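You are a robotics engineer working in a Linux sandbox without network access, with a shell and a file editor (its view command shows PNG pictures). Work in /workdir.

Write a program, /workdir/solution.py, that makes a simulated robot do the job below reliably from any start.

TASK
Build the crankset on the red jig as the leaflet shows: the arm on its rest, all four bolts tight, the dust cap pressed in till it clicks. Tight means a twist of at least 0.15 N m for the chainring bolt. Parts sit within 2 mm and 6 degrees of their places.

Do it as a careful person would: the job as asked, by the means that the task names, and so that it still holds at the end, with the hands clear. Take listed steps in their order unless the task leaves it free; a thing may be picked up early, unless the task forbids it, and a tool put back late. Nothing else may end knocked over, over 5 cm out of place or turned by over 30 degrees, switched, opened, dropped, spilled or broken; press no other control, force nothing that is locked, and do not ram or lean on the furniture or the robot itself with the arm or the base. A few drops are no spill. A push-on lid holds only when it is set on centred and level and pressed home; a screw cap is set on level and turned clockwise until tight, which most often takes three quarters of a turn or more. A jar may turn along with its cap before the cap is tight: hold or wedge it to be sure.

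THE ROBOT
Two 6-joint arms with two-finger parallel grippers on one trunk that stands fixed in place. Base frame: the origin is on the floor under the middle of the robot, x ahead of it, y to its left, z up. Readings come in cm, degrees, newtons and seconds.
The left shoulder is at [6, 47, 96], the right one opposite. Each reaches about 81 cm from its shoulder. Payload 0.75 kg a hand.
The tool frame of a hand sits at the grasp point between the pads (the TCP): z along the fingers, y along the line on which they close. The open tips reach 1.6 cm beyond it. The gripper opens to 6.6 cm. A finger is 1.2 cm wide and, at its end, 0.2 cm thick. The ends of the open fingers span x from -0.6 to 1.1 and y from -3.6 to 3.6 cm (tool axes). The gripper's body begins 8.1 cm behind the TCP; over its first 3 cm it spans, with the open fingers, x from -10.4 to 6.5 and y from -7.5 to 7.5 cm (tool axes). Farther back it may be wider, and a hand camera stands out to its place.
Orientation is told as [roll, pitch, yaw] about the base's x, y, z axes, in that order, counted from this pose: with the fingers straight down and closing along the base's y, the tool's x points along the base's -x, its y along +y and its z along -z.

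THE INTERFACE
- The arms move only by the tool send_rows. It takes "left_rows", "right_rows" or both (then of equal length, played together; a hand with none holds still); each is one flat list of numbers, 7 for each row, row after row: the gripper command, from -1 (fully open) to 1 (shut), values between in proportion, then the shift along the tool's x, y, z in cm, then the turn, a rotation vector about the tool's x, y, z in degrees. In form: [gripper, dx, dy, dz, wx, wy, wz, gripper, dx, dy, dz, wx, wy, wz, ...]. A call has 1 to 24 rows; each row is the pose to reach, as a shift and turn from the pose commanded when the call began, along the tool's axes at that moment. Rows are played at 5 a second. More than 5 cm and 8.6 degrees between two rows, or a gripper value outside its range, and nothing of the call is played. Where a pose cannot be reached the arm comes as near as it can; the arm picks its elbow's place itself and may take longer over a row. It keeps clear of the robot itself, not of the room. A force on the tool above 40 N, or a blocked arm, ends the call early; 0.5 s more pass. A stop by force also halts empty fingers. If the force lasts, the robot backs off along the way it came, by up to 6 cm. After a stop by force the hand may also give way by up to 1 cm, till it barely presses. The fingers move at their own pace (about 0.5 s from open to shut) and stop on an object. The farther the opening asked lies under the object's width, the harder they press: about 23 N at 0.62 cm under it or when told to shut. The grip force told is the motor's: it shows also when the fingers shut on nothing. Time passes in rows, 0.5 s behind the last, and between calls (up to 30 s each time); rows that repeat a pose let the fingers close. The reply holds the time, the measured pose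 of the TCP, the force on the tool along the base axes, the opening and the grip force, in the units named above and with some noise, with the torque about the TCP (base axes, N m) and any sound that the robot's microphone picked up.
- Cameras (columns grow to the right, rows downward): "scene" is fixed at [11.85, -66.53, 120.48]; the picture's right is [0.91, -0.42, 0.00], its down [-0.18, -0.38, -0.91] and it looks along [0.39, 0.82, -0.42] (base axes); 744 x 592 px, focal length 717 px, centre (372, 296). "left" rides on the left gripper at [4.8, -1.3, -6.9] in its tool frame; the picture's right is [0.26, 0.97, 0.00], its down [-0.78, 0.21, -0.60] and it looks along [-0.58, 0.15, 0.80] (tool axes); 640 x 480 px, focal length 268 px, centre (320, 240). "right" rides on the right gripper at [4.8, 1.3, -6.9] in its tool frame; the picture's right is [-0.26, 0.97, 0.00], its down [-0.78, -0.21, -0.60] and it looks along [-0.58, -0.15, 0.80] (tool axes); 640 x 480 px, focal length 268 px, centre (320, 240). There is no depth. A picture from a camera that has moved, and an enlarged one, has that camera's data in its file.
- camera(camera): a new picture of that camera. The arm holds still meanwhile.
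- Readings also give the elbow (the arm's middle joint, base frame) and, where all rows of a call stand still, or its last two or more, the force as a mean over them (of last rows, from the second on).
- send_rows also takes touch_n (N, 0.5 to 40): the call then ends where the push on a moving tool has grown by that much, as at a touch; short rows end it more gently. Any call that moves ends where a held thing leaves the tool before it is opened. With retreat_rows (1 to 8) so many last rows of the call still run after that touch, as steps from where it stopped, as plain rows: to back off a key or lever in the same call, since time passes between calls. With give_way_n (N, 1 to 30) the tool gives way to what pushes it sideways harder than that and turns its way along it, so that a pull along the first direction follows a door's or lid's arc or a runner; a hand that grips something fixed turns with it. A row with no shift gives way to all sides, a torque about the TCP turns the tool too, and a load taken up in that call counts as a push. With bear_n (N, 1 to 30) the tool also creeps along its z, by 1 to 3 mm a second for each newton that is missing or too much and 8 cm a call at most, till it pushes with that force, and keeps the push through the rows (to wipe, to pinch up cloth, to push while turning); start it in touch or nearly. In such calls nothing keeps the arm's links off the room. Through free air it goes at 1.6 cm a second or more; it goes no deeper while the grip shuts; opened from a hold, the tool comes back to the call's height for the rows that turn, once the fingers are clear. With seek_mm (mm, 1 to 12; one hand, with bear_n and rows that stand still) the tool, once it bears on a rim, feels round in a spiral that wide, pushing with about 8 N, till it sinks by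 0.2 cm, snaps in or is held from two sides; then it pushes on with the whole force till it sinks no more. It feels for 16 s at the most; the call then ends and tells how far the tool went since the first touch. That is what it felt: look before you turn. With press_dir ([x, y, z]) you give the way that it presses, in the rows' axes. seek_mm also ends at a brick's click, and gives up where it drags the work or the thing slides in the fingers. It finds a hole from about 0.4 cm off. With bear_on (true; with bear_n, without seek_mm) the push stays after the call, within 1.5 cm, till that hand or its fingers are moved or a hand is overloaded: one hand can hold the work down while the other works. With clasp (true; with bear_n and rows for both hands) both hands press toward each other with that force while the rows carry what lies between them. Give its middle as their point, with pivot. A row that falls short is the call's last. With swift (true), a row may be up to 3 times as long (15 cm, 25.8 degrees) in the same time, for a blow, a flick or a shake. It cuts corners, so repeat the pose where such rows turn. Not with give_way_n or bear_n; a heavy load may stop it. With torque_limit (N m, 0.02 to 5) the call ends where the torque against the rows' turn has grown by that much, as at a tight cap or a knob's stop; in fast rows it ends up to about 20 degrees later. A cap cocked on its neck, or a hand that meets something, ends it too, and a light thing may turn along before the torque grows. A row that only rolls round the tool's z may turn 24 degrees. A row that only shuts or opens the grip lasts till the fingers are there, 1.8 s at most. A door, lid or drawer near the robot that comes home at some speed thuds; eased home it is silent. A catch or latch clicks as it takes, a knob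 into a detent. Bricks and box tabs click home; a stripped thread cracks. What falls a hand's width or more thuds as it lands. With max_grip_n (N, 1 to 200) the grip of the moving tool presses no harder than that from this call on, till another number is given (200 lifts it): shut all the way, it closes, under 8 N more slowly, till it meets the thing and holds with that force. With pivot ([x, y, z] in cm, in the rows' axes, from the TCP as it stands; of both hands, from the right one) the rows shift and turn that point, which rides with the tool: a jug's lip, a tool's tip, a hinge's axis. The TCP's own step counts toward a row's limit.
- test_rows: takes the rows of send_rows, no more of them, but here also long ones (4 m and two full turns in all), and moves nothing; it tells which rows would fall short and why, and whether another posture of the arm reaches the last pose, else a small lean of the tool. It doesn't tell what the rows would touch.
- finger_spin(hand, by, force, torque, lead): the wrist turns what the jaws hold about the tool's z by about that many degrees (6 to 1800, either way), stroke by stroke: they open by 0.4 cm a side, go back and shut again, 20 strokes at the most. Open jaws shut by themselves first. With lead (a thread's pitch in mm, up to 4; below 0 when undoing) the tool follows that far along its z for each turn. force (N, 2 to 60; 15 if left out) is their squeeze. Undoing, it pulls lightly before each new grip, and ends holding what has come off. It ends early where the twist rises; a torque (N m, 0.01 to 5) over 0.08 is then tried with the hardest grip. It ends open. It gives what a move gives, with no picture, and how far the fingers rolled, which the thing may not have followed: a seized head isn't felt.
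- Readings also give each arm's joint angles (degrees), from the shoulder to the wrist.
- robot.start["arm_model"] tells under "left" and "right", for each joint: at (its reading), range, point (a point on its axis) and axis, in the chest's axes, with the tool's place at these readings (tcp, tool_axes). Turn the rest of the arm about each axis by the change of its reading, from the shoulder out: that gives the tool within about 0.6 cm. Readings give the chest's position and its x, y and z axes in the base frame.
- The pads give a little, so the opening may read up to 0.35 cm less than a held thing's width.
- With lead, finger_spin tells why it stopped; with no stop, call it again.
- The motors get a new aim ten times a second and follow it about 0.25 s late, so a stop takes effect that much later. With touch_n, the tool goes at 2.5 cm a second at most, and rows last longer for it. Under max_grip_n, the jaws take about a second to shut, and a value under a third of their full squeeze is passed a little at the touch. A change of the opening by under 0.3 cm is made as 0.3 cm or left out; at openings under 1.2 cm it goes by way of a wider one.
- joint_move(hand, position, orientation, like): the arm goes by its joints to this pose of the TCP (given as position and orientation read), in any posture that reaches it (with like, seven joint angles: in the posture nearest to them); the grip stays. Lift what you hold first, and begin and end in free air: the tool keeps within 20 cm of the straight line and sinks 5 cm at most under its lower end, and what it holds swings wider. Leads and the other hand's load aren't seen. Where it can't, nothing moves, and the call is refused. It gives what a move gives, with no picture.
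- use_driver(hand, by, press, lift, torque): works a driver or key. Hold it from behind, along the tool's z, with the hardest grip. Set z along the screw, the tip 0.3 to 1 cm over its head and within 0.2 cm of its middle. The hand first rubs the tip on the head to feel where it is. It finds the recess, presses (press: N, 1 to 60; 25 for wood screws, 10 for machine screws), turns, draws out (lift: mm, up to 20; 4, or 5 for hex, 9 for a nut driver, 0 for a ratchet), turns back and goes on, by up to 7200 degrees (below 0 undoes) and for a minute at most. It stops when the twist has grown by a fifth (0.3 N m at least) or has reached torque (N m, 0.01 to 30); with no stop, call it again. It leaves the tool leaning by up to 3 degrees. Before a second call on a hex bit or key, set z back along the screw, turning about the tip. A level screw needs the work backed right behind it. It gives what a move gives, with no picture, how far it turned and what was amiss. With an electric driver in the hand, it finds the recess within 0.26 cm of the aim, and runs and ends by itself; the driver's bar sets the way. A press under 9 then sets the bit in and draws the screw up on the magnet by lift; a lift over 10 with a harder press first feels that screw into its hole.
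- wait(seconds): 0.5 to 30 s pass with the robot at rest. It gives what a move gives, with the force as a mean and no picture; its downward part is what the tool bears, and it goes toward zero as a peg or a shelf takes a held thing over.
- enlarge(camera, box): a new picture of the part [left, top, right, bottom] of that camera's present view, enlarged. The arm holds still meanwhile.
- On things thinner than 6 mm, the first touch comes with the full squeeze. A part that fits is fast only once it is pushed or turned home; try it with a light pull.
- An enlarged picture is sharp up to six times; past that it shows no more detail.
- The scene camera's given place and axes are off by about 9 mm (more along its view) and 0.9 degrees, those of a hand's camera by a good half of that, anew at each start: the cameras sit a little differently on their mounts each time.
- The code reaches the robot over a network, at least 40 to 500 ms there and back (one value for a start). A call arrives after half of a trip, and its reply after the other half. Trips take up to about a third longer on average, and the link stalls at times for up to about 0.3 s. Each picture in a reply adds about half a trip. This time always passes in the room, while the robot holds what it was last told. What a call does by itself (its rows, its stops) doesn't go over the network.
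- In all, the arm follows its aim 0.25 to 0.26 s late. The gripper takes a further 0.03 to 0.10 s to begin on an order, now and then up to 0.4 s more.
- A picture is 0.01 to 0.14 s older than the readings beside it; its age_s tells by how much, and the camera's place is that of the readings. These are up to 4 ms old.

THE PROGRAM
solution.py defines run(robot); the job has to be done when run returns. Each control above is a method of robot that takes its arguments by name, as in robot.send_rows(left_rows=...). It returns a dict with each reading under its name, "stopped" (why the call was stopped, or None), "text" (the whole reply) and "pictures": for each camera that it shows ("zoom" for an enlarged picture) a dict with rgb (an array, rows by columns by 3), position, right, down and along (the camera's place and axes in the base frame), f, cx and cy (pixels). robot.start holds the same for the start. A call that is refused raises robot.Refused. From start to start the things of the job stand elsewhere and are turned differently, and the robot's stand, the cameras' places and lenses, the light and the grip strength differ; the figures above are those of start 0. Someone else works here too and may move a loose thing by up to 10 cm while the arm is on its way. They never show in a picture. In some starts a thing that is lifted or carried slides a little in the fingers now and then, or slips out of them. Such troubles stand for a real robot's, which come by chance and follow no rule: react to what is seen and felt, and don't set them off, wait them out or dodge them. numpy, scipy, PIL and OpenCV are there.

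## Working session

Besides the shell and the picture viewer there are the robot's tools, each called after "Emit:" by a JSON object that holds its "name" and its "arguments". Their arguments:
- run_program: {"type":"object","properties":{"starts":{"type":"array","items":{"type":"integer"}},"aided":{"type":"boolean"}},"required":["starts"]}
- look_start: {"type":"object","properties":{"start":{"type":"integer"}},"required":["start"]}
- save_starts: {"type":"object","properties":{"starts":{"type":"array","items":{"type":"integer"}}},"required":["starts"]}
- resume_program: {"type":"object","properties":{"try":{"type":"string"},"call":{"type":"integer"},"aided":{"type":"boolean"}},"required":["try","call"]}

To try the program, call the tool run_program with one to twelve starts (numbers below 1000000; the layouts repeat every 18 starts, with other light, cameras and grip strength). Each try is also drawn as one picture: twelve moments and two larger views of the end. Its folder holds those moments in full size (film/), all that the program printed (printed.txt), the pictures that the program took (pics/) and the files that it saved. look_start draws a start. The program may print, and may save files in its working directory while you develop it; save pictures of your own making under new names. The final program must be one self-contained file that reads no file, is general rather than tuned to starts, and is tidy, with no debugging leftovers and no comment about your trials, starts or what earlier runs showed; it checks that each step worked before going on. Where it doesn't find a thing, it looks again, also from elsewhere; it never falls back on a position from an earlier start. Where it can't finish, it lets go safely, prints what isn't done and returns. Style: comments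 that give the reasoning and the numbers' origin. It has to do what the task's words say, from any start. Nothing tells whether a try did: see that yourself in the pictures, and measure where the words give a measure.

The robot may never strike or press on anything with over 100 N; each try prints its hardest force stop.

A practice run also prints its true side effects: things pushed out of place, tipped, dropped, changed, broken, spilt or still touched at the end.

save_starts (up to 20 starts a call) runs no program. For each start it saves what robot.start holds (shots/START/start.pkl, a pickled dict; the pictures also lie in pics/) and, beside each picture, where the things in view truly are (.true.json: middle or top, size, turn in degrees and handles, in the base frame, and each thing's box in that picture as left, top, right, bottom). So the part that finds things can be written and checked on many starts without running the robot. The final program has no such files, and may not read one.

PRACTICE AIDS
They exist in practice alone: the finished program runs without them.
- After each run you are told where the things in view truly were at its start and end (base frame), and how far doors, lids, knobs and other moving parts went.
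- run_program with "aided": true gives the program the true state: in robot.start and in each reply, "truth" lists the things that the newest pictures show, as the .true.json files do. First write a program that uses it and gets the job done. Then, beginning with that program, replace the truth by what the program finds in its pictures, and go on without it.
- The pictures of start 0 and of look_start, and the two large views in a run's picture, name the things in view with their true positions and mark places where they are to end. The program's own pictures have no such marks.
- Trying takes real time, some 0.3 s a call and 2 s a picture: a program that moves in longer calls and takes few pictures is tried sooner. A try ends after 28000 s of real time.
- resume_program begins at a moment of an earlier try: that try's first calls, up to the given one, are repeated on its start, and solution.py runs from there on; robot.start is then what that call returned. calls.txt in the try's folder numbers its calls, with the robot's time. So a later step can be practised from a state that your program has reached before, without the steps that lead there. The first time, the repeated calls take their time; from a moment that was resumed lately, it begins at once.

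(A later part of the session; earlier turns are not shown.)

```bash
cd /workdir; cat src/g_arm.py src/h_survey.py
```

```text
# ---------------------------------------------------------------------------------------------
# Moving.  Each soft joint stops short of its command by an angle that depends on the way it
# last ran (friction), so commands lead the wanted angle by that much; the leads are learned.
# ---------------------------------------------------------------------------------------------

FULL_STRETCH = 59.0  # of 60.6 from shoulder to wrist; beyond it, friction reads as over 40 N
PLAY = np.array([0.16, 0.96, 0.5, 0.15, 0.18, 0.18])  # half the friction band of each joint
STILL = np.array([0.02, 0.02, 0.03, 0.05, 0.04, 0.1])  # smaller steps are not worth making
FINE_JOINTS = [1, 3, 4, 5]
STIFFNESS = np.array([43, 265, 227, 10.4, 37, 10.4])  # N m a radian, measured under load
TIP = np.array([0.32, 0.0, 1.6])  # midway between the fingers' ends, in the tool frame


class Mishap(Exception):
    """A step went wrong and may be tried again."""


class Unreachable(Mishap):
    """A step cannot be done from where things are."""


class Arm(Model):
    def __init__(self, robot, side):
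        super().__init__(side)
        self.robot = robot
        self.bias, self.opening, self.learned = np.zeros(3), 6.6, np.zeros(6)
        self.heard_click = False
        self.bend = 1  # the wrist is bent down; -1 while it is bent up, for the hex key
        self.table_rise = 0.0  # how much higher than thought this arm has felt the table
        self.take(robot.start)
        self.aim = self.reading
        self.load = self.held = None  # the part in the fingers, and its pose in the tool frame

    def take(self, reply):
        self.reply = reply
        self.heard_click |= any(word in str(reply.get("heard")) for word in ("click", "snap"))
        self.reading = read_pose(reply, self.side)
        self.width = reply[self.side + "_width"]
        self.q = backward(self.shoulder, shift(*self.bias) @ self.reading)

    @property
    def tool(self):
        return self.true_pose(self.q)

    def strain(self, tools, above=3.0):
        """How awkward each pose is; infinite where it, or the pose `above` it, is out of reach.

        A nearly straight arm or wrist is close to a singularity, where it moves inexactly.
        """
        _, _, elbow, roll, pitch, spin = np.moveaxis(self.joints_for(tools), -1, 0)
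        pitch = pitch * self.bend
        out = wrist_of(tools) - self.base
        stretch = np.maximum(norm(out, axis=-1), norm(out + above * UP, axis=-1))
        cost = (((stretch - 54).clip(0) / 3) ** 2 + ((32 - pitch).clip(0) / 10) ** 2
                + (roll / 70) ** 2 + (spin / 110) ** 2)
        return np.where((stretch < FULL_STRETCH - 0.2) & (pitch > 13) & (pitch < 120) & (elbow < 168)
                        & (np.abs(roll) < 85) & (np.abs(spin) < 160), cost, np.inf)

    def bearing(self, point):
        return np.degrees(np.arctan2(point[1] - self.base[1], point[0] - self.base[0]))

    def slack(self, q):
        """The command under which each joint rests amid its friction band: weight pulls it down."""
        reach = norm((wrist_of(forward(self.shoulder, q)) - self.shoulder)[:2])
        return q + self.learned + np.array([0, -0.025 * reach, -0.5, 0, 0.08, 0])

    def view_from(self, picture):
        """A picture's data tell the hand's pose without the readings' small steady error."""
        view = View(self, picture)
        error = forward(self.shoulder, view.q)[:3, 3] - self.reading[:3, 3] - self.bias
        self.bias = self.bias + (0.15 if self.bias.any() else 1) * error.clip(-0.1, 0.1)
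        self.q = view.q
        return view

    def look(self):
        view = self.view_from(self.robot.camera(camera=self.side)["pictures"][self.side])
        self.lens = view.f, view.centre
        return view

    def zoom(self, points, most=6.0):
        """An enlarged picture that just holds these points."""
        f, centre = self.lens
        p = apply(inv(self.tool @ self.mount), np.reshape(points, (-1, 3)))
        u = centre + f * p[:, :2] / np.maximum(p[:, 2:], 1.0)
        size = np.array([640, 480])
        half = size * np.clip((np.ptp(u, axis=0) / size).max(), 1 / most, 1) / 2
        middle = np.clip((u.min(0) + u.max(0)) / 2, half, size - half)
        box = [int(round(x)) for x in (*(middle - half), *(middle + half))]
        return self.view_from(self.robot.enlarge(camera=self.side, box=box)["pictures"]["zoom"])

    def anchor(self, tool=None):
        """Rows count from a command that is never told; an absolute move makes it known."""
        q = self.slack(self.q if tool is None else self.joints_for(tool))
        aim, mirror = forward(self.shoulder, q), 1 if self.side == "right" else -1
        like = np.insert(q * (mirror, 1, 1, mirror, 1, mirror), 2, 0)  # as the readings count them
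        angles = Rotation.from_matrix((aim @ FINGERS_DOWN)[:3, :3]).as_euler("xyz", degrees=True)
        try:
            self.take(self.robot.joint_move(hand=self.side, position=aim[:3, 3].tolist(),
                                            orientation=angles.tolist(), like=like.tolist()))
        except self.robot.Refused as refusal:
            dbg("REFUSED", refusal)  # DEV
            return  # the command as reckoned stays good to some millimetres
        self.aim = aim

    def send(self, aims, openings=None, **options):
        """Play commanded poses, one to a row or more if it is long, in as few calls as can be."""
        rows, longest = [(self.aim, self.opening)], 3 if options.get("swift") else 1
        for aim, opening in zip(aims, openings or [self.opening] * len(aims)):
            last, step = rows[-1][0], to_steps(inv(rows[-1][0]) @ aim)
            most = 23.5 if norm(step[:5]) < 1e-6 else 8.5  # a mere roll may be faster
            count = int(max(norm(step[:3]) / 4.9, norm(step[3:]) / most) / longest) + 1
            rows += [(last @ from_steps(step * (i + 1) / count), opening) for i in range(count)]
        for first in range(1, len(rows), 24):
            part = rows[first:first + 24]
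            numbers = [[np.clip(1 - opening / 3.3, -1, 1), *to_steps(inv(self.aim) @ pose)]
                       for pose, opening in part]
            self.take(self.robot.send_rows(**{self.side + "_rows": np.ravel(numbers).tolist()},
                                           **options))
            self.aim, self.opening = part[-1]
            if self.reply["stopped"]:
                self.aim = forward(self.shoulder, self.slack(self.q))  # it stays where it is
                raise Mishap(f"the {self.side} arm stopped: {self.reply['stopped']}")

    def between(self, start, end, pace):
        """Poses from start to end, `pace` cm or 2.4 times as many degrees apart at most."""
        move = end[:3, 3] - start[:3, 3]
        spin = to_steps(inv(start) @ end)[3:]
        count = max(norm(move) / pace, norm(spin) / min(7.4, 2.4 * pace))
        # The last steps are short, so that the lagging arm cuts no corner and does not overshoot.
        times = np.arange(1, np.ceil(count) + 1) / max(np.ceil(count), 1) if count > 1 else [1.0]
        if norm(move) > 1.5 and pace > 1:
            times = np.r_[times[:-1], 1 - 0.4 / len(times), 1 - 0.12 / len(times), 1]
        poses = [shift(*(t * move)) @ start @ from_steps(np.r_[0, 0, 0, t * spin]) for t in times]
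        for i, pose in enumerate(poses):
            out = wrist_of(pose) - self.base
            poses[i] = shift(*(out * min(0, FULL_STRETCH / norm(out) - 1))) @ pose
        return poses

    def route(self, targets, pace, start=None):
        poses, here = [], self.tool if start is None else start
        for target in targets:
            qa, qb = self.joints_for(here), self.joints_for(target)
            if abs(qa[5] - qb[5]) > 140:  # the short way round might pass the wrist's stop
                middle = self.true_pose((qa + qb) / 2)
                middle[:3, 3] = (here[:3, 3] + target[:3, 3]) / 2
                poses, here = poses + self.between(here, middle, pace), middle
            poses, here = poses + self.between(here, target, pace), target
        return poses

    def commands(self, poses):
        """Commands that lead each joint by its friction, and the way in which each ran last."""
        aims, turning_point, way = [], self.q.copy(), np.zeros(6)
        for pose in poses:
            q = self.joints_for(pose)
            step = q - turning_point
            runs = (np.abs(step) > STILL) | (step * way > 0)
            way = np.where(runs, np.sign(step), way)
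            turning_point = np.where(runs, q, turning_point)
            aims.append(forward(self.shoulder, self.slack(q) + way * PLAY))
        return aims, way

    def go(self, *targets, pace=3.6, opening=None, free=True):
        """Straight lines through the targets.  In free air, what is missed is learned."""
        before, poses = self.q, self.route(targets, pace)
        aims, way = self.commands(poses)
        self.opening = self.opening if opening is None else opening
        self.send(aims)
        if free:
            wanted = self.joints_for(poses[-1])
            ran = (way != 0) & (np.abs(wanted - before) > 0.3)
            self.learned = self.learned + 0.3 * ran * np.clip(wanted - self.q, -1.5, 1.5)
            self.robot.notes.append(("go", self.side, before, wanted, self.q, way, backward(self.shoulder, self.aim), self.reply["time"], self.load and self.load.kind.name))  # DEV

    def travel(self, blocks, *targets, opening=None):
        """Up, over and down to the first target, just high enough for the hand and its load."""
        balls = hand_balls(max(self.width, opening or 0))
        if self.load:
            bulk = underside(self.load.kind.blocks)
            balls = np.vstack([balls, np.c_[apply(self.held, bulk[:, :3]), bulk[:, 3]]])
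        ends = self.tool, targets[0]
        margin = min(1.5, clearance(blocks, balls, ends).max())
        for level in TABLE + np.arange(2, 24, 1.5):
            corners = [raised(end, level - end[2, 3]) if end[2, 3] < level else end for end in ends]
            crossing = corners[:1] + self.route(corners[1:], 1.5, corners[0])
            if clearance(blocks, balls, crossing).min() >= margin:
                break
        # The arm trails its command and cuts corners, so it goes a little higher on a long way.
        extra = min(1.5, 0.15 * norm(ends[0][:2, 3] - ends[1][:2, 3]))
        corners = [raised(end, level + extra - end[2, 3]) for end in ends if end[2, 3] < level + extra]
        self.go(*corners, *targets, opening=opening)

    def fine_step(self, point, miss):
        """Joint steps that shift `point` (tool frame) and turn the heading by `miss`.

        The waist and the elbow stay put: their long levers make their steps too coarse.
        """
        tool, slopes, step = self.tool, [], np.zeros(6)
        for joint in FINE_JOINTS:
            other = self.true_pose(self.q + 0.01 * np.eye(6)[joint])
            slopes.append(self.miss(other, point, tool) / 0.01)
        step[FINE_JOINTS] = np.linalg.solve(np.array(slopes).T, miss)
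        return step

    def miss(self, target, point, tool=None):
        """The shift of `point` and the turn about the upright that lead to the target."""
        tool = self.tool if tool is None else tool
        return np.r_[apply(target, point) - apply(tool, point), to_steps(target @ inv(tool))[5]]

    def settle(self, target, tolerance):
        """Trim the fingers' ends onto a target; tolerance: (sideways, upright)."""
        tapper, miss = Tapper(self, target, TIP), self.miss(target, TIP)
        for _ in range(4):
            if norm(miss[:2]) < tolerance[0] and abs(miss[2]) < tolerance[1]:
                break
            miss = tapper.tap(0.2, 0.0)
            tapper.deepen(-0.7 * miss[2])
        return miss

    def grip(self, opening, **options):
        self.opening = opening
        self.send([self.aim], **options)

    def roll(self, angle, **options):
        """Turn the last joint alone, clockwise seen from behind."""
        self.send([self.aim @ turn(2, angle * share) for share in (1 / 3, 2 / 3, 1)], **options)

    def relax(self):
        """Stop pressing: command each joint to where it is."""
        self.send([forward(self.shoulder, self.slack(self.q))])

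    def bear_down(self, force):
        """Push straight down with the fingers' ends, then let up.

        Each joint is bent by just its share of the force; a command that merely lay deeper would
        push sideways as well.  A friction of up to 8 N fades while the push lasts.
        """
        q, tip = self.q, apply(self.tool, TIP)
        levers = np.array([(tip - apply(self.true_pose(q + step), TIP))[2]
                           for step in 0.01 * np.eye(6)]) / np.radians(0.01) / 100
        bend = np.degrees(force * levers / STIFFNESS) + PLAY * np.clip(levers / 0.05, -1, 1)
        self.send([forward(self.shoulder, self.slack(q) + share * bend)
                   for share in (0.2, 0.4, 0.55, 0.7, 0.85, 1, 1, 1, 1, 1, 0.6, 0.3, 0)])

    def viewpoint(self, blocks, point, distance, swing=0.0, lean=0.0):
        """A pose that points at `point`, as near as may be to this distance, swing and lean."""
        wishes = [(distance + back, swing + aside, more) for back in (0, 3, 7, 12)
                  for aside in range(-45, 46, 15) for more in LEANS]
        poses = np.array([reach_to(point, self.bearing(point) + s, k, d) for d, s, k in wishes])
        cost = 0.3 * self.strain(poses) + (((wishes - np.array([distance, swing, lean]))
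                                            / (3, 25, 15)) ** 2).sum(1)
        cost[clearance(blocks, hand_balls(self.opening), poses) < 1.2] = np.inf
        if not np.isfinite(cost.min()):
            raise Unreachable(f"the {self.side} hand cannot look there")
        return poses[np.argmin(cost)]


def reach_to(point, heading, lean, back=0.0):
    """The tool pose with the fingers' ends at `point`, or `back` short of it."""
    return shift(*point) @ tool_axes(heading, lean) @ shift(*(-TIP - back * UP))


def raised(pose, height):
    return shift(0, 0, height) @ pose


class Tapper:
    """Sets a held part down again and again.  Each move lands some 0.5 mm off at random, more
    than most fits allow, so the mean miss is trimmed away and a lucky tap goes in."""

    def __init__(self, arm, target, point):
        self.arm, self.point, self.target, self.count = arm, point, target, 0
        self.command = arm.slack(arm.q + arm.fine_step(point, arm.miss(target, point)))
        self.down = arm.fine_step(point, [0, 0, -1, 0])
        self.last = arm.slack(arm.q)

    def aim_at(self, target):
        self.command = self.command + self.arm.fine_step(
            self.point, self.arm.miss(target, self.point, self.target))
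        self.target = target

    def level(self, depth, way, command=None):
        command = self.command if command is None else command
        return command + depth * self.down + way * PLAY[1] * np.eye(6)[1]

    def deepen(self, depth):
        self.command = self.command + depth * self.down

    def play(self, commands):
        self.arm.send([forward(self.arm.shoulder, c) for c in commands])
        return self.arm.miss(self.target, self.point)

    def land(self):
        """Come down onto a surface near the target, with some 3 N, and let up at once.

        The last of the way is the shoulder's alone, so that a stopped hand does not creep.
        """
        sink = np.degrees(1 / norm((self.target[:3, 3] - self.arm.base)[:2])) * np.eye(6)[1]
        rows = [self.level(-0.4, 1) + depth * sink for depth in (0, 0.3, 0.55, 0.8, 0.8)]
        return self.play([self.level(-0.8, 1)] + rows + [self.level(-0.4, 0) + 0.4 * sink])

    def tap(self, lift, press):
        """Up by `lift`, over, and down till `press` under the target; gives what is missing."""
        rows = [self.level(-lift, -1, self.last)] * (self.count > 0) + [self.level(-lift, -1)]
        miss = self.play(rows + [self.level(depth, 1) for depth in (-lift / 2, min(press, 0.05), press)])
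        self.last, self.count = self.command, self.count + 1
        gain = max(0.35, 0.9 / self.count)
        self.command = self.command + self.arm.fine_step(self.point, miss * (gain, gain, 0, gain))
        dbg("     tap", turn(2, -self.arm.q[0])[:3, :3] @ miss[:3] * 10, miss[3])  # DEV
        return miss

    def feel(self, press):
        """Tap till two taps end equally deep, so on a surface; gives its depth under the target."""
        total = 0.0
        for i in range(5):
            depth = self.tap(0.3, press)[2]
            self.aim_at(raised(self.target, -depth))
            total += depth
            if i and abs(depth) < 0.08:
                break
        return total


# ---------------------------------------------------------------------------------------------
# Finding the jig, the boards and the parts.
# ---------------------------------------------------------------------------------------------

# Views for calibration, in the slab's frame: (point, distance, swing, lean).  They turn each
# wrist joint well both ways.
JIG_SIGHTS = (((5, 0, 1), 16, 0, 8), ((1, 0, 4), 7, 45, 0), ((1, 0, 4), 7, -45, 0),
              ((0, 0, 4), 6, 0, 25))
BOARD_SIGHTS = (((0, 0, 2), 22, -25, 10), ((-9, -3, 2), 12, 20, 0), ((6, -5, 2), 14, -45, 0),
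                ((-4, -4, 2), 13, -20, 28))
TABLE_GRID = np.stack(np.meshgrid(np.arange(15.0, 85), np.arange(-65.0, 75), TABLE), -1)[:, :, 0]
LEVEL_HAND = reach_to(np.array([48.0, -50.0, TABLE + 30]), -4, 85)  # room to turn the wrist up
GOOD_SHARE = 0.5  # a part in plain view shows 0.7 to 0.95 of its edges, anything else under 0.4


def specks(view, blocks):
    """Pixels of small things on the table or the boards, the most striking first.

    On a top view of the picture, a small thing has edges in all directions, unlike a board's rim
    or a shadow; the weaker direction is its score.  What the blocks hide is left out.
    """
    hidden = finger_cover(view)
    for points in map(corners_of, blocks):
        if apply(inv(view.camera), points)[:, 2].min() > 1:
            outline = cv2.convexHull(view.pixels(points).clip(-9999, 9999).astype(np.int32))
            cv2.fillConvexPoly(hidden, outline, 1)
    eye, line = view.camera[:3, 3], np.arange(-36, 36, 0.15)
    grid = np.stack(np.meshgrid(line + eye[0], line + eye[1], TABLE + 1), -1)[:, :, 0]
    u = view.pixels(grid)
    clear = 1 - cv2.dilate(hidden, np.ones((5, 5), np.uint8)).astype(np.float32)
    seen = ((sample(clear, u, cv2.BORDER_CONSTANT) > 0.99) & ((grid - eye) @ view.camera[:3, 2] > 3)
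            & (norm(grid - eye, axis=-1) < 1.8 * (eye[2] - TABLE))).astype(np.float32)
    top = sample(view.image, u)
    top /= cv2.GaussianBlur(top.mean(2) + 0.05, (0, 0), 10)[..., None]
    gx, gy = (cv2.Sobel(top, -1, *k, scale=1 / 8) * cv2.erode(seen, None)[..., None]
              for k in ((1, 0), (0, 1)))
    xx, xy, yy = (cv2.GaussianBlur(a.sum(2), (0, 0), 3.5) for a in (gx * gx, gx * gy, gy * gy))
    score = np.sqrt(np.maximum((xx + yy) / 2 - np.hypot((xx - yy) / 2, xy), 0))
    score += 0.2 * cv2.GaussianBlur(sample(is_orange(view).astype(np.float32), u) * seen, (0, 0), 6)
    peaks = (score == cv2.dilate(score, np.ones((15, 15), np.uint8))) & (seen > 0) & (score > 0.04)
    return u[peaks][np.argsort(-score[peaks])]


def match(view, kind, guess, radius):
    """The best fit of a part that lies about level within `radius` of a guess, turned any way."""
    if kind.small:
        yaws, spread = np.arange(0, kind.period, 20), (0.08, 0.08, 0.07, 0.1, 0.1, 8)
    else:
        yaws, spread = np.arange(0, kind.period, 4), (0.2, 0.2, 0.2, 0.5, 1.5, 2)
    spread = np.array(spread) * (1, 1, 1, 1, 1, 0.001 if kind.round else 1)
    poses = scan(view, kind.shape, guess, radius, yaws, 5 if kind.period == 360 else 3)
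    return max((find(view, kind.shape, pose, spread) for pose in poses), key=lambda f: f.share)


class Part:
    def __init__(self, kind, pose):
        self.kind, self.pose, self.lost, self.fitted = kind, pose, False, False


class Finder:
    """The two arms, and what is known of the room."""

    def __init__(self, robot):
        self.robot = robot
        self.left, self.right = self.arms = Arm(robot, "left"), Arm(robot, "right")
        self.slabs, self.fixtures, self.furniture, self.parts = TABLE_BLOCK, np.zeros((0, 8)), {}, []
        self.bare = np.zeros(TABLE_GRID.shape[:2], np.uint8)

    def furnish(self, name, pose, blocks):
        """Enter the jig or a board, or move it."""
        self.furniture[name] = placed(pose, blocks)
        self.slabs = np.vstack([TABLE_BLOCK] + [group[:1] for group in self.furniture.values()])
        self.fixtures = np.vstack([group[1:] for group in self.furniture.values()])

    def things(self, without=None):
        """The blocks of all that stands on the slabs, but for parts in hand and one more."""
        skip = (without, self.left.load, self.right.load)
        return np.vstack([self.fixtures] + [placed(p.pose, p.kind.blocks) for p in self.parts
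                                            if p not in skip and not p.lost])

    def room(self, without=None):
        return np.vstack([self.slabs, self.things(without)])

    def ground(self, point):
        return max(slab[7] for slab in self.slabs if within(slab, point)[0] or slab[7] == TABLE)

    def park(self, arm):
        """Fold an arm away before its own shoulder, out of the other's reach."""
        home = reach_to(np.array([29.0, 1.06 * arm.shoulder[1], TABLE + 22]), 0, 0)
        if arm.bend < 0:
            arm.go(raised(arm.tool, 5), LEVEL_HAND)
            arm.bend = 1
            arm.anchor(home)
        if norm(arm.tool[:3, 3] - home[:3, 3]) > 3:
            arm.travel(self.room(), home)

    def use(self, arm):
        self.park(self.right if arm is self.left else self.left)

    def look_from(self, arm, point, distance, swing=0.0):
        """The camera sees a wide band across the point that the fingers aim at, 14 cm deep."""
        self.use(arm)
        arm.opening = 6.6
        arm.travel(self.room(), arm.viewpoint(self.room(), point, distance, swing))
        return arm.look()

    def learn_arm(self, arm, colour, shape, corners, top, blocks, sights):
        """Calibrate an arm on a slab; gives the slab's pose."""
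        view = arm.view_from(self.robot.start["pictures"][arm.side])
        arm.lens = view.f, view.centre
        fingers = seat_camera(view)
        balance_colours(view)
        for station in (None, (38, 0.3), (38, 0.7), (38, 0.0), (48, 0.4)):
            arm.set_offsets(np.zeros(6))
            if station:
                view = self.look_from(arm, (station[0], station[1] * arm.shoulder[1], TABLE), 28)
            pose, fits = slab_guess(view, colour, corners, top), []
            if pose is None:
                continue
            for sight, loose in zip((None,) + sights, [(4, 2.5), (1.5, 1)] + [(0.5, 0.4)] * 3):
                if sight:
                    room = np.vstack([self.room(), placed(pose, blocks)])
                    arm.travel(room, arm.viewpoint(room, apply(pose, sight[0]), *sight[1:]))
                    view = arm.look()
                fits.append(find_slab(view, colour, shape, corners, top, pose, *loose))
                if fits[-1].share < 0.15:
                    break
                pose, misses = calibrate(arm, fingers, fits, pose)
            else:
                dbg(arm.side, arm.offsets, pose[:3, 3], round(yaw_of(pose), 1), np.array(misses), np.array([f.share for f in fits]))  # DEV
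                if np.median(misses) < 1.0:  # pixels
                    arm.set_level(TABLE - pose[2, 3])
                    return flat(*pose[:2, 3], TABLE, yaw_of(pose))
        raise Mishap(f"the {arm.side} hand's camera finds no board to go by")

    def sight(self, arm, part, radius):
        """Fit a part that is within `radius` of where it is thought to be."""
        kind, guess = part.kind, part.pose
        if kind.small:
            view = arm.zoom(ball(apply(guess, kind.middle), kind.size + radius))
            found = match(view, kind, guess, radius)
        else:
            view = arm.look()
            found = find(view, kind.shape, guess, (radius / 2, radius / 2, 0.15, 0.5, 1.5, 3 * radius),
                         count=900)
        show("sight", view, (kind.shape, found.pose))  # DEV
        dbg("  sight", kind.name, found.share, to_steps(inv(guess) @ found.pose))  # DEV
        return found

    def map_table(self, view):
        green = sample(is_green(view) & (1 - finger_cover(view)), view.pixels(TABLE_GRID),
                       cv2.BORDER_CONSTANT)
        self.bare |= green & (norm(TABLE_GRID - view.camera[:3, 3], axis=-1) < 50)

    def small_parts(self, view, kinds, zone):
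        """Enlarge the specks of a view that lie in a zone; yields the new parts of these kinds."""
        pixels = specks(view, self.things())
        for pixel in pixels[within(zone, view.on_level(pixels, TABLE + 1))][:7]:
            # The speck may lie on any slab that its ray meets.
            places = [(*view.on_level(pixel, z + 0.6)[:2], z) for z in np.unique(self.slabs[:, 7])]
            places = [p for p in places if abs(self.ground(p) - p[2]) < 0.01] or places
            if clearance(self.things(), np.array([(0, 0, 0.6, 0)]), shift(*places[0])) < 0.3:
                continue
            zoom = view.arm.zoom(np.vstack([ball(p + 0.6 * UP, 2.3) for p in places]))
            found, form = max(((match(zoom, form, shift(*p), 1.0), form) for p in places
                               for kind in kinds for form in kind.forms), key=lambda x: x[0].share)
            show("speck", zoom, (form.shape, found.pose))  # DEV
            dbg("  speck", form.name, form is form.upright, found.share, found.seen, found.pose[:3, 3])  # DEV
            if found.share > GOOD_SHARE and found.seen > 50:
                x, y, z = found.pose[:3, 3]
                level = min(places, key=lambda p: abs(p[2] - z))[2]
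                yield Part(form, flat(x, y, level, yaw_of(found.pose)))

    def large_part(self, view, kind, guess, radius):
        """A ring or the crank near a guess: on its stand, or else on a board or the table."""
        for z in (guess[2, 3], TABLE + BOARD_TOP, TABLE):
            found = match(view, kind, raised(guess, z - guess[2, 3]), radius)
            show("large", view, (kind.shape, found.pose))  # DEV
            dbg("  large", kind.name, found.share, found.seen, found.pose[:3, 3], yaw_of(found.pose))  # DEV
            if found.share > GOOD_SHARE and found.seen > 100:
                return Part(kind, found.pose)
        return None

    def search(self, part, radius=13.0):
        """Look for a part from ever other sides, about where it last was."""
        kind, last = part.kind.upright, apply(part.pose, part.kind.middle) * (1, 1, 0) + TABLE * UP
        arms = sorted(self.arms, key=lambda arm: norm(last - arm.base))
        for back, swing in ((2, 0), (-7, 0), (11, 0), (2, 45), (2, -45)):
            for arm in [arm for arm in arms if norm(last - arm.base) < 80]:
                try:
                    view = self.look_from(arm, last - polar(back, arm.bearing(last) + swing), 18, swing)
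                except Unreachable:
                    continue
                if kind.small:
                    found = next(self.small_parts(view, [kind], pillar(*last[:2], radius, 0, 0)), None)
                else:
                    found = self.large_part(view, kind, part.pose, radius)
                if found:
                    part.kind, part.pose, part.lost = found.kind, found.pose, False
                    return
        raise Unreachable(f"the {kind.name} is nowhere to be seen")
```

```bash
cd /workdir; cat src/i_handle.py src/j_key.py
```

```text
# ---------------------------------------------------------------------------------------------
# Handling parts: choosing a grasp, taking a part, and setting it down.
# ---------------------------------------------------------------------------------------------

GAP = 1.2  # the fingers open this much wider than the part
PADS = shift(0.32, 0, 1.2)  # where the pads bear, in the tool frame
DETOUR = 2.5  # what setting a part down on the way costs, next to the grasps' awkwardness


def transfers(kind, here, there):
    """The cost of each grasp from here to there, for each turn that leaves the part the same."""
    steps = range(0, len(HEADINGS), kind.period // HEADING_STEP)
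    return here[..., None, :, :] + np.stack([np.roll(there, -k, -2) for k in steps], -3)


def cheapest(kind, here, there):
    return transfers(kind, here, there).min((-3, -2, -1))


class Handler(Finder):
    def grasp_costs(self, arm, part, poses, gap=GAP):
        """What each of a part's grasps costs, with the part at this pose or at each of these."""
        kind = part.kind
        tools = poses[..., None, None, :, :] @ kind.grasps[kind.taken]
        cost = arm.strain(tools) + (LEANS / 30) ** 2
        ok = np.isfinite(cost)
        if ok.any():
            room, balls = self.room(part), hand_balls(kind.width + gap)
            ends = balls[:, 2] > 0
            body = clearance(room, balls[~ends], tools[ok])
            clear = np.minimum(body, clearance(room, balls[ends], tools[ok]) + 0.1) > 0
            cost[ok] += np.where(clear, 2 * (1 - body).clip(0) ** 2, np.inf)
        table = np.full(poses.shape[:-2] + kind.grasps.shape[:2], np.inf)
        table[..., kind.taken, :] = cost
        return table

    def plan(self, arm, part, goal):
        """The best grasp for a transfer, and the goal turned as that grasp needs it."""
        kind = part.kind
        total = transfers(kind, *(self.grasp_costs(arm, part, pose) for pose in (part.pose, goal)))
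        k, i, j = np.unravel_index(np.argmin(total), total.shape)
        if not np.isfinite(total[k, i, j]):
            raise Mishap(f"the {kind.name} cannot be reached")
        dbg("  plan", arm.side, total[k, i, j], "lean", LEANS[j])  # DEV
        return kind.grasps[i, j], goal @ turn(2, k * kind.period)

    def spots(self, part, arms):
        """Poses on bare table that suit these arms, and what their want of room costs."""
        kind = part.kind
        bare = cv2.morphologyEx(self.bare, cv2.MORPH_CLOSE, np.ones((5, 5), np.uint8))
        rim = cv2.distanceTransform(np.pad(bare, 1), cv2.DIST_L2, 5)[1:-1, 1:-1]
        places = TABLE_GRID[::2, ::2][rim[::2, ::2] > 2.5]
        far = np.max([np.abs(norm((places - arm.base)[:, :2], axis=1) - 45) for arm in arms], 0)
        places, far = places[far < 27], far[far < 27]
        yaws = np.arange(0, 360, 15) if kind.period == 360 else [0]
        poses = np.array([flat(*p, yaw) @ shift(-kind.middle[0]) for p in places for yaw in yaws])
        if not len(poses):
            raise Unreachable("no bare place on the table has been seen")
        outline = underside(kind.blocks) + (0, 0, 0.5, 0)
        cells = (outline[:, :2] @ poses[:, :2, :2].transpose(0, 2, 1) + poses[:, None, :2, 3]
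                 - TABLE_GRID[0, 0, :2])
        free = np.minimum(clearance(self.room(part)[1:], outline, poses),
                          sample(rim, cells, cv2.BORDER_CONSTANT).min(1) - 0.5)
        cost = np.where(free > 0.7, 0.3 * (3.5 - free).clip(0) ** 2, np.inf)
        best = np.argsort(np.repeat(far, len(yaws)) + 2 * cost)[:1400 // kind.taken.sum()]
        return poses[best], cost[best]

    def bring_in_reach(self, part, goal):
        """Only the left arm reaches the jig.  Where it cannot well take the part there in one
        grasp, either arm first moves the part to a better place on the table."""
        kind, left = part.kind, self.left
        there = self.grasp_costs(left, part, goal)
        direct = cheapest(kind, self.grasp_costs(left, part, part.pose), there)
        if direct < there.min() + DETOUR + 1:
            return
        spots, cost = self.spots(part, self.arms)
        onward = cost + cheapest(kind, self.grasp_costs(left, part, spots), there) + DETOUR
        totals = np.array([onward + cheapest(kind, self.grasp_costs(arm, part, part.pose),
                                             self.grasp_costs(arm, part, spots)) for arm in self.arms])
        k, i = np.unravel_index(np.argmin(totals), totals.shape)
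        dbg("  direct", direct, "relay", totals[k, i], self.arms[k].side, spots[i][:3, 3], yaw_of(spots[i]))  # DEV
        if totals[k, i] < direct:
            self.move(self.arms[k], part, spots[i])
        elif not np.isfinite(direct):
            raise Unreachable(f"the {kind.name} cannot be brought to its place")

    def stand_up(self, part):
        """A lying part is taken leaning to one side and put down leaning to the other.  Where the
        hand cannot lean that way, it first lays the part down in a better direction."""
        kind, options = part.kind, []
        for arm in self.arms:
            spots, cost = self.spots(part, [arm])
            here, laid = (self.grasp_costs(arm, part, poses) for poses in (part.pose, spots))
            stood = spots[:, None] @ kind.stood
            there = (self.grasp_costs(arm, part, stood) + cost[:, None, None, None]
                     + 3 * np.linspace(0, 1, len(kind.stood))[:, None, None] ** 2)
            direct = cheapest(kind, here, there)
            i, j = np.unravel_index(np.argmin(direct), direct.shape)
            options.append((direct[i, j], arm, stood[i, j], spots[i]))
            turned = cheapest(kind, here, laid) + cheapest(kind, laid, there.min((0, 1))) + cost
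            options.append((turned.min() + DETOUR, arm, spots[np.argmin(turned)], None))
        cost, arm, goal, standing = min(options, key=lambda option: option[0])
        dbg("  stand up", [round(o[0], 1) for o in options], goal[:3, 3])  # DEV
        if not np.isfinite(cost):
            raise Unreachable(f"the lying {kind.name} cannot be stood up")
        self.move(arm, part, goal)
        if standing is not None:
            part.kind, part.pose = kind.upright, standing

    def move(self, arm, part, goal):
        self.set_down(arm, self.pick(arm, part, goal))

    def look_at_load(self, arm, view):
        """Fit the part in the fingers; it may have slid along the pads and swung between them."""
        kind, pads = arm.load.kind, inv(arm.held) @ PADS
        spin, best = 0.01 if kind.round else 1.0, None
        for slide, swing in ((0.1, 2), (0.4, 9)):
            rock = 7 if kind is SPACER else 0.3 + 0.3 * swing  # a spacer is held along two lines
            found = find(view, about(kind.shape, pads), view.tool @ PADS,
                         (slide, 0.03 + 0.2 * slide, slide, rock, swing, spin), count=400 + 100 * swing)
            dbg("  load", found.share, to_steps(inv(view.tool @ PADS) @ found.pose))  # DEV
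            if best is None or found.share > best.share + 0.08:
                best = found
            if best.share > 0.65:
                break
        arm.held = inv(view.tool) @ best.pose @ inv(pads)
        show("load", view, (kind.shape, view.tool @ arm.held))  # DEV

    def holds(self, arm, kind):
        """The pads give a little, and a bolt's head has flats."""
        return -0.45 < arm.width - kind.width < 0.25

    def pick(self, arm, part, goal):
        """Take a part so that it can be set at `goal`; gives the goal as the grasp needs it turned."""
        kind = part.kind
        self.use(arm)
        grasp, _ = self.plan(arm, part, goal)
        arm.travel(self.room(), raised(part.pose @ grasp, 3.5), opening=kind.width + GAP)
        found = self.sight(arm, part, 1.2)
        if found.share < GOOD_SHARE:
            part.lost = True
            raise Mishap(f"the {kind.name} is not where it was")
        part.pose = raised(found.pose, part.pose[2, 3] - found.pose[2, 3])
        grasp, goal = self.plan(arm, part, goal)
        target = found.pose @ grasp
        arm.go(raised(target, 3.0), raised(target, 1.5), target, pace=2.5)
        miss = arm.settle(target, (0.2, kind.depth_tolerance))
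        arm.grip(0)
        dbg("  gripped", miss, "width", arm.width, arm.reply[arm.side + "_grip_force"])  # DEV
        if not self.holds(arm, kind):
            raise Mishap(f"the {kind.name} is not in the fingers")
        held = inv(arm.tool) @ found.pose
        arm.load, arm.held = part, shift(0, (inv(grasp) - held)[1, 3], 0) @ held
        arm.go(raised(target, 1.0), raised(target, 2.2), pace=1.2, free=False)
        return goal

    def let_go(self, arm):
        """Open the fingers and rise clear."""
        part, start = arm.load, arm.tool
        part.pose, arm.load = start @ arm.held, None
        arm.grip(part.kind.width + GAP)
        arm.go(raised(start, 1.2), raised(start, 3.0), pace=1.5, free=False)

    def view_of_load(self, arm, *more):
        """A picture of the part in the fingers and of these points, as large as they allow."""
        kind = arm.load.kind
        if not self.holds(arm, kind):
            raise Mishap(f"the {kind.name} has slipped from the fingers")
        if not kind.small:
            return arm.look()
        middle = apply(arm.tool @ arm.held, kind.middle)
        return arm.zoom(np.vstack([ball(middle, kind.size + 0.3), *more]))

    def set_down(self, arm, goal):
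        """Put the part in the fingers on the table."""
        part = arm.load
        arm.travel(self.room(), raised(goal @ inv(arm.held), 1.5 + arm.table_rise))
        self.look_at_load(arm, self.view_of_load(arm))
        tapper = Tapper(arm, raised(goal @ inv(arm.held), arm.table_rise), arm.held[:3, 3])
        for _ in range(4):
            depth = tapper.land()[2]
            dbg("  down", depth, arm.table_rise, arm.reply[arm.side + "_contact_force"])  # DEV
            if depth < 0.2:
                break
            tapper.aim_at(raised(tapper.target, -depth))  # it has met nothing yet
        if part.kind.small and part.kind is part.kind.upright:
            arm.table_rise = np.clip((arm.tool @ arm.held - goal)[2, 3], -0.5, 0.6)
        self.let_go(arm)
        part.pose = flat(*part.pose[:2, 3], goal[2, 3], yaw_of(part.pose))

    def insert(self, arm, goal, entry, landmark, place, aside=(0, 0, 0), ledge=None):
        """Bring the part in the fingers into a close fit that begins `entry` over its seat `goal`.

        The part and a landmark (a shape at `place`) are measured in one picture, taken with the
        part a little `aside` where it would hide the landmark.  Pictures tell heights only within
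        2 mm; where that will not do, the part first feels a `ledge`, a point told from the fit's
        mouth.  Gives the Tapper that got it in.
        """
        kind, seat = arm.load.kind, goal
        for attempt, short in enumerate((0.04, 0.08, 0.0, 0.04, 0.12, -0.04)):
            hover = shift(*aside) @ raised(seat, entry + 1.0) @ inv(arm.held)
            if attempt:
                arm.go(raised(arm.tool, 1.0), hover, pace=1.0, free=False)
            else:
                arm.travel(self.room(), raised(hover, 1.5), hover)
            view = self.view_of_load(arm, ball(raised(seat, entry)[:3, 3], kind.size + 0.4))
            self.look_at_load(arm, view)
            found = find(view, landmark, place, (0.08, 0.08, 0.05, 0.1, 0.1, 0.3))
            show("mark", view, (kind.shape, view.tool @ arm.held), (landmark, found.pose))  # DEV
            dbg("  mark", found.share, to_steps(inv(place) @ found.pose), "tilt", tilt_of(view.tool @ arm.held))  # DEV
            if found.share < 0.17:  # the part hides much of it: 0.3 and more is usual
                raise Mishap(f"the place for the {kind.name} is not where it was")
            seat = flat(*found.pose[:3, 3], yaw_of(found.pose)) @ inv(place) @ goal
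            # Under load the hand creeps outward, so the aim is a little short, and it is varied.
            mouth = shift(*polar(-short, arm.q[0], entry)) @ seat
            if kind.round:
                mouth = flat(*mouth[:3, 3], yaw_of(arm.tool @ arm.held))
            if any(aside) or tilt_of(arm.tool @ arm.held) > 1:
                arm.go(raised(mouth, 0.8) @ inv(arm.held), pace=1.0)
            tapper = Tapper(arm, mouth @ inv(arm.held), arm.held[:3, 3])
            if ledge is not None:
                tapper.aim_at(shift(*ledge) @ tapper.target)
                felt = tapper.feel(0.35)
                dbg("  ledge", felt)  # DEV
                tapper.aim_at(shift(*-ledge) @ tapper.target)
            for _ in range(5):
                depth = tapper.tap(0.3, 0.4)[2]
                if depth > 0.15:
                    return tapper
                if depth < -0.12:  # it has not come down yet
                    tapper.deepen(-depth)
        raise Mishap(f"the {kind.name} does not go in")


# ---------------------------------------------------------------------------------------------
# The hex key.  Only the right arm reaches its holder and only the left one the jig, so it is
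# handed over: the right hand takes the handle's end from the side, the left its middle.  The left
# hand leans, so that its camera sees the tip past the handle and so that it reaches farther.
# ---------------------------------------------------------------------------------------------

HANDLE = shift(z=HANDLE_HEIGHT)
RIGHT_ON_KEY = grasp_at(np.array([-2.3, 0, 10.45]), 0, 82)
LEFT_ON_KEY = [shift(-0.3) @ HANDLE @ tool_axes(180, lean) @ shift(-0.32, 0, -0.9)
               for lean in range(28, 45, 4)]
MEETING = flat(32, 1, TABLE + 11, 68)  # easy for both arms, and the tip clears the crankset
KEY_OPENING = KEY.width + 2.0
TWIST = 0.3  # N m: twice what is asked, since the wrist's friction blurs the reading by 0.05
TWIST_STEPS = np.arange(4, 41, 4)  # the key's play and all that gives add up to some 25 degrees


class Mechanic(Handler):
    def __init__(self, robot):
        super().__init__(robot)
        self.board = self.left_to_right = None

    def take_key(self):
        arm, stand = self.right, self.board @ KEY_STAND
        self.park(self.left)
        if arm.bend > 0:
            self.park(arm)
            arm.bend = -1
            arm.anchor(LEVEL_HAND)
        target = stand @ RIGHT_ON_KEY
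        arm.go(raised(target, 8), raised(target, 3.5), opening=KEY_OPENING)
        arm.go(raised(target, 2), raised(target, 1), target, pace=1.5)
        arm.grip(0)
        dbg("  key gripped", arm.miss(target, TIP), arm.width)  # DEV
        if not self.holds(arm, KEY):
            raise Mishap("the hex key is not in the fingers")
        arm.load, arm.held = Part(KEY, stand), inv(arm.tool) @ stand
        arm.go(raised(arm.tool, 2), raised(arm.tool, 6), raised(arm.tool, 10), pace=1.5, free=False)

    def see_key(self, guess, spread):
        """The key's pose, as the left camera sees it."""
        view = self.left.look()
        found = find(view, about(key_shape, HANDLE), guess @ HANDLE,
                     (spread, spread, spread, 1, 1.5, 1.5), count=1200)
        show("key", view, (key_shape, found.pose @ inv(HANDLE)))  # DEV
        dbg("  key", found.share, to_steps(inv(guess @ HANDLE) @ found.pose))  # DEV
        if found.share < 0.4:
            raise Mishap("the hex key is not to be seen")
        return found.pose @ inv(HANDLE)

    def pass_key(self, giver, taker, key, grasp):
        """The taker comes along its fingers; the giver lets go only when the taker holds."""
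        taker.go(key @ grasp @ shift(z=-2), key @ grasp, pace=1.5)
        taker.grip(0)
        dbg("  passed", to_steps(inv(taker.tool) @ key @ grasp), taker.width)  # DEV
        if not self.holds(taker, KEY):
            raise Mishap("the hex key was not handed over")
        # The pads square the handle, but leave it where it was along them.
        off = to_steps(inv(taker.tool) @ key @ grasp) * (1, 0, 1, 0, 1, 0)
        taker.load, taker.held, giver.load = giver.load, from_steps(off) @ inv(grasp), None
        giver.grip(KEY_OPENING)
        giver.go(giver.tool @ shift(z=-2), giver.tool @ shift(z=-5), pace=2, free=False)

    def twist_costs(self, top, grasp, yaws):
        """How awkward it is to twist the key on a bolt's head, beginning at each of these yaws."""
        tools = np.array([[flat(*top, yaw - turned) @ grasp for turned in (0, 15, 30)] for yaw in yaws])
        return self.left.strain(tools, 0.5).max(1)

    def key_to_left(self, tops):
        """The left hand takes the key with the lean that suits the bolts' heads at `tops`."""
        left, right = self.arms
        if not right.load:
            raise Unreachable("the hex key is not at hand")
        yaws = np.arange(0, 360, 10)
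        grasp = min(LEFT_ON_KEY, key=lambda g: sum(
            self.twist_costs(top, g, yaws).reshape(6, -1).min(0).clip(0, 9).mean() for top in tops))
        right.go(MEETING @ inv(right.held))
        key = right.tool @ right.held
        left.go(raised(key @ grasp @ shift(z=-7), 3), key @ grasp @ shift(z=-7), opening=KEY_OPENING)
        key = self.see_key(key, 0.6)
        left.go(key @ grasp @ shift(z=-5))
        key = self.see_key(key, 0.15)
        self.left_to_right = right.tool @ right.held @ inv(key)
        self.pass_key(right, left, key, grasp)
        right.go(right.tool @ shift(z=-6))

    def see_head(self, view, bolt):
        """The pose of a seated bolt, with x toward a corner of its recess."""
        found = find(view, head_shape, bolt, (0.12, 0.12, 0.05, 0.1, 0.1, 0.01))
        if found.share < 0.4:
            raise Mishap("a bolt's head is not to be seen")
        poses = np.array([found.pose @ turn(2, yaw) for yaw in range(0, 60, 3)])
        scores = [likeness(view, view.edges_of(recess_shape, pose), pose[None], 1)[0] for pose in poses]
        found = fit([view], lambda eye: np.vstack([head_shape(eye), recess_shape(eye)]),
                    poses[np.argmax(scores)], (0.03, 0.03, 0.02, 0.1, 0.1, 3), (3, 2, 2))
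        dbg("  head", found.share, max(scores), found.pose[:3, 3] - bolt[:3, 3], "phase", yaw_of(found.pose) % 60)  # DEV
        return flat(*found.pose[:3, 3], yaw_of(found.pose))

    def see_tip(self, view):
        """The key sways in the fingers, about the pads."""
        arm = self.left
        pads = inv(arm.held) @ PADS
        found = find(view, about(key_shape, pads), view.tool @ PADS, (0.005, 0.005, 0.005, 0.5, 0.8, 0.01))
        dbg("  tip", found.share, to_steps(inv(view.tool @ PADS) @ found.pose))  # DEV
        if found.share > 0.4:
            arm.held = inv(view.tool) @ found.pose @ inv(pads)

    def seat_key(self, part):
        """Tap the key into a bolt's recess, 0.38 cm deep.  Head and tip are measured in one picture,
        which leaves the tip's place along the line of sight open; a touch on the head tells that."""
        arm, yaw = self.left, None
        for spin in (0, 2.5, -2.5, 0, 5, -5):
            for _ in range(3):
                top = apply(part.pose, BOLT_LENGTH * UP)
                yaws = np.arange(0, 360, 10) if yaw is None else yaw_of(part.pose) + np.arange(0, 360, 60)
                cost = self.twist_costs(top, inv(arm.held), yaws)
                if not np.isfinite(cost.min()):
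                    raise Unreachable("the hex key does not reach a bolt")
                last, yaw = yaw, yaws[np.argmin(cost)]
                hover = flat(*(top + 1.4 * UP), yaw + spin) @ inv(arm.held)
                if last is None:
                    arm.travel(self.room(), raised(hover, 1.5), hover)
                    self.look_at_load(arm, self.view_of_load(arm))
                else:
                    arm.go(raised(arm.tool, max(0, hover[2, 3] - arm.tool[2, 3])), hover, pace=2, free=False)
                view = arm.zoom(np.vstack([ball(top, 1.1), ball(apply(arm.tool @ arm.held, UP), 1.2)]))
                part.pose = self.see_head(view, part.pose)
                self.see_tip(view)
                show("aim", view, (key_shape, view.tool @ arm.held), (head_shape, part.pose), (recess_shape, part.pose))  # DEV
                if abs(wrap(yaw_of(part.pose) - yaw, 60)) < 4 and last is not None:
                    break
            top, yaw = apply(part.pose, BOLT_LENGTH * UP), yaw + wrap(yaw_of(part.pose) - yaw, 60)
            sight = top - view.camera[:3, 3]
            ledge = shift(*(0.3 * sight * (1, 1, 0) / norm(sight[:2])))
            mouth = flat(*top, yaw + spin)
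            arm.go(raised(ledge @ mouth, 0.7) @ inv(arm.held), pace=1.0)
            tapper = Tapper(arm, ledge @ mouth @ inv(arm.held), arm.held[:3, 3])
            depth = tapper.feel(0.3)
            arm.held = shift(*(arm.tool[:3, :3].T @ sight * depth / sight[2])) @ arm.held
            dbg("  felt", depth, "tilt", tilt_of(arm.tool @ arm.held))  # DEV
            tapper.point = arm.held[:3, 3]
            tapper.aim_at(mouth @ inv(arm.held))
            for _ in range(7):
                if tapper.tap(0.3, 0.4)[2] > 0.2:
                    return
        raise Mishap("the hex key does not go into a bolt")

    def twist_key(self):
        """Turn the seated key step by step, ease it off and draw it out; gives the highest twist.

        The last wrist joint bears the twist, less by the cosine of the hand's lean.
        """
        arm, start = self.left, self.left.tool
        tip, width, twists = shift(*apply(start, arm.held[:3, 3])), arm.width, []

        def hand(angle, height):
            return raised(tip @ turn(2, -angle) @ inv(tip) @ start, height)

        def twist_at(aim):
            arm.send([aim] * 3)
            dbg("   twist", np.dot(arm.reply["left_ft_torque"], arm.tool[:3, 2]) / start[2, 2], "w", arm.width, "yaw", yaw_of(arm.tool @ arm.held), "lag", backward(arm.shoulder, aim)[5] - arm.q[5], apply(arm.tool, arm.held[:3, 3]) - tip[:3, 3], TRUTH(tip[:3, 3]))  # DEV
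            return np.dot(arm.reply["left_ft_torque"], arm.tool[:3, 2]) / start[2, 2]

        for angle, aim in zip(TWIST_STEPS, arm.commands([hand(a, -0.25) for a in TWIST_STEPS])[0]):
            twists.append(twist_at(aim))
            if twists[-1] > TWIST or arm.width > width + 0.15:  # the handle pries the fingers apart
                break
        show("twisted", arm.zoom(ball(tip[:3, 3], 1.3)), (key_shape, arm.tool @ arm.held))  # DEV
        for angle in angle - np.arange(4, 21, 3):
            if twist_at(arm.commands([hand(angle, -0.1)])[0][0]) < 0.03:
                break
        arm.go(hand(angle, 0.4), hand(angle, 1.8), pace=0.4, free=False)
        dbg("   out", TRUTH(tip[:3, 3]))  # DEV
        return max(twists)

    def key_to_right(self):
        left, right = self.arms
        if not left.load:
            return
        meeting = inv(self.left_to_right) @ MEETING
        left.travel(self.room(), meeting @ inv(left.held))
        self.look_at_load(left, self.view_of_load(left))
        key = self.left_to_right @ left.tool @ left.held
        right.go(key @ RIGHT_ON_KEY @ shift(z=-5), opening=KEY_OPENING)
        self.pass_key(left, right, key, RIGHT_ON_KEY)
        key = self.see_key(inv(self.left_to_right) @ right.tool @ right.held, 0.15)
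        right.held = inv(right.tool) @ self.left_to_right @ key

    def return_key(self):
        arm, stand = self.right, self.board @ KEY_STAND
        if not arm.load:
            return
        self.park(self.left)
        home = stand @ inv(arm.held)
        arm.go(raised(home, 10), raised(home, HOLDER_DEPTH + 1))
        for aside in [np.zeros(3)] * 3 + list(polar(0.1 * np.sqrt(np.arange(2, 20)), 137.5 * np.arange(18))):
            over = shift(*aside) @ raised(home, HOLDER_DEPTH)
            arm.go(raised(over, 0.6), raised(over, -0.8), pace=0.4, free=False)
            miss = arm.miss(raised(over, -0.8), arm.held[:3, 3])
            dbg("  key tap", miss)  # DEV
            if miss[2] > -0.35:
                break
        else:
            raise Mishap("the hex key does not go into its holder")
        arm.go(raised(home, 0.3), pace=1.0, free=False)
        arm.load = None
        arm.grip(KEY_OPENING)
        arm.go(raised(arm.tool, 3), raised(arm.tool, 6), free=False)
```

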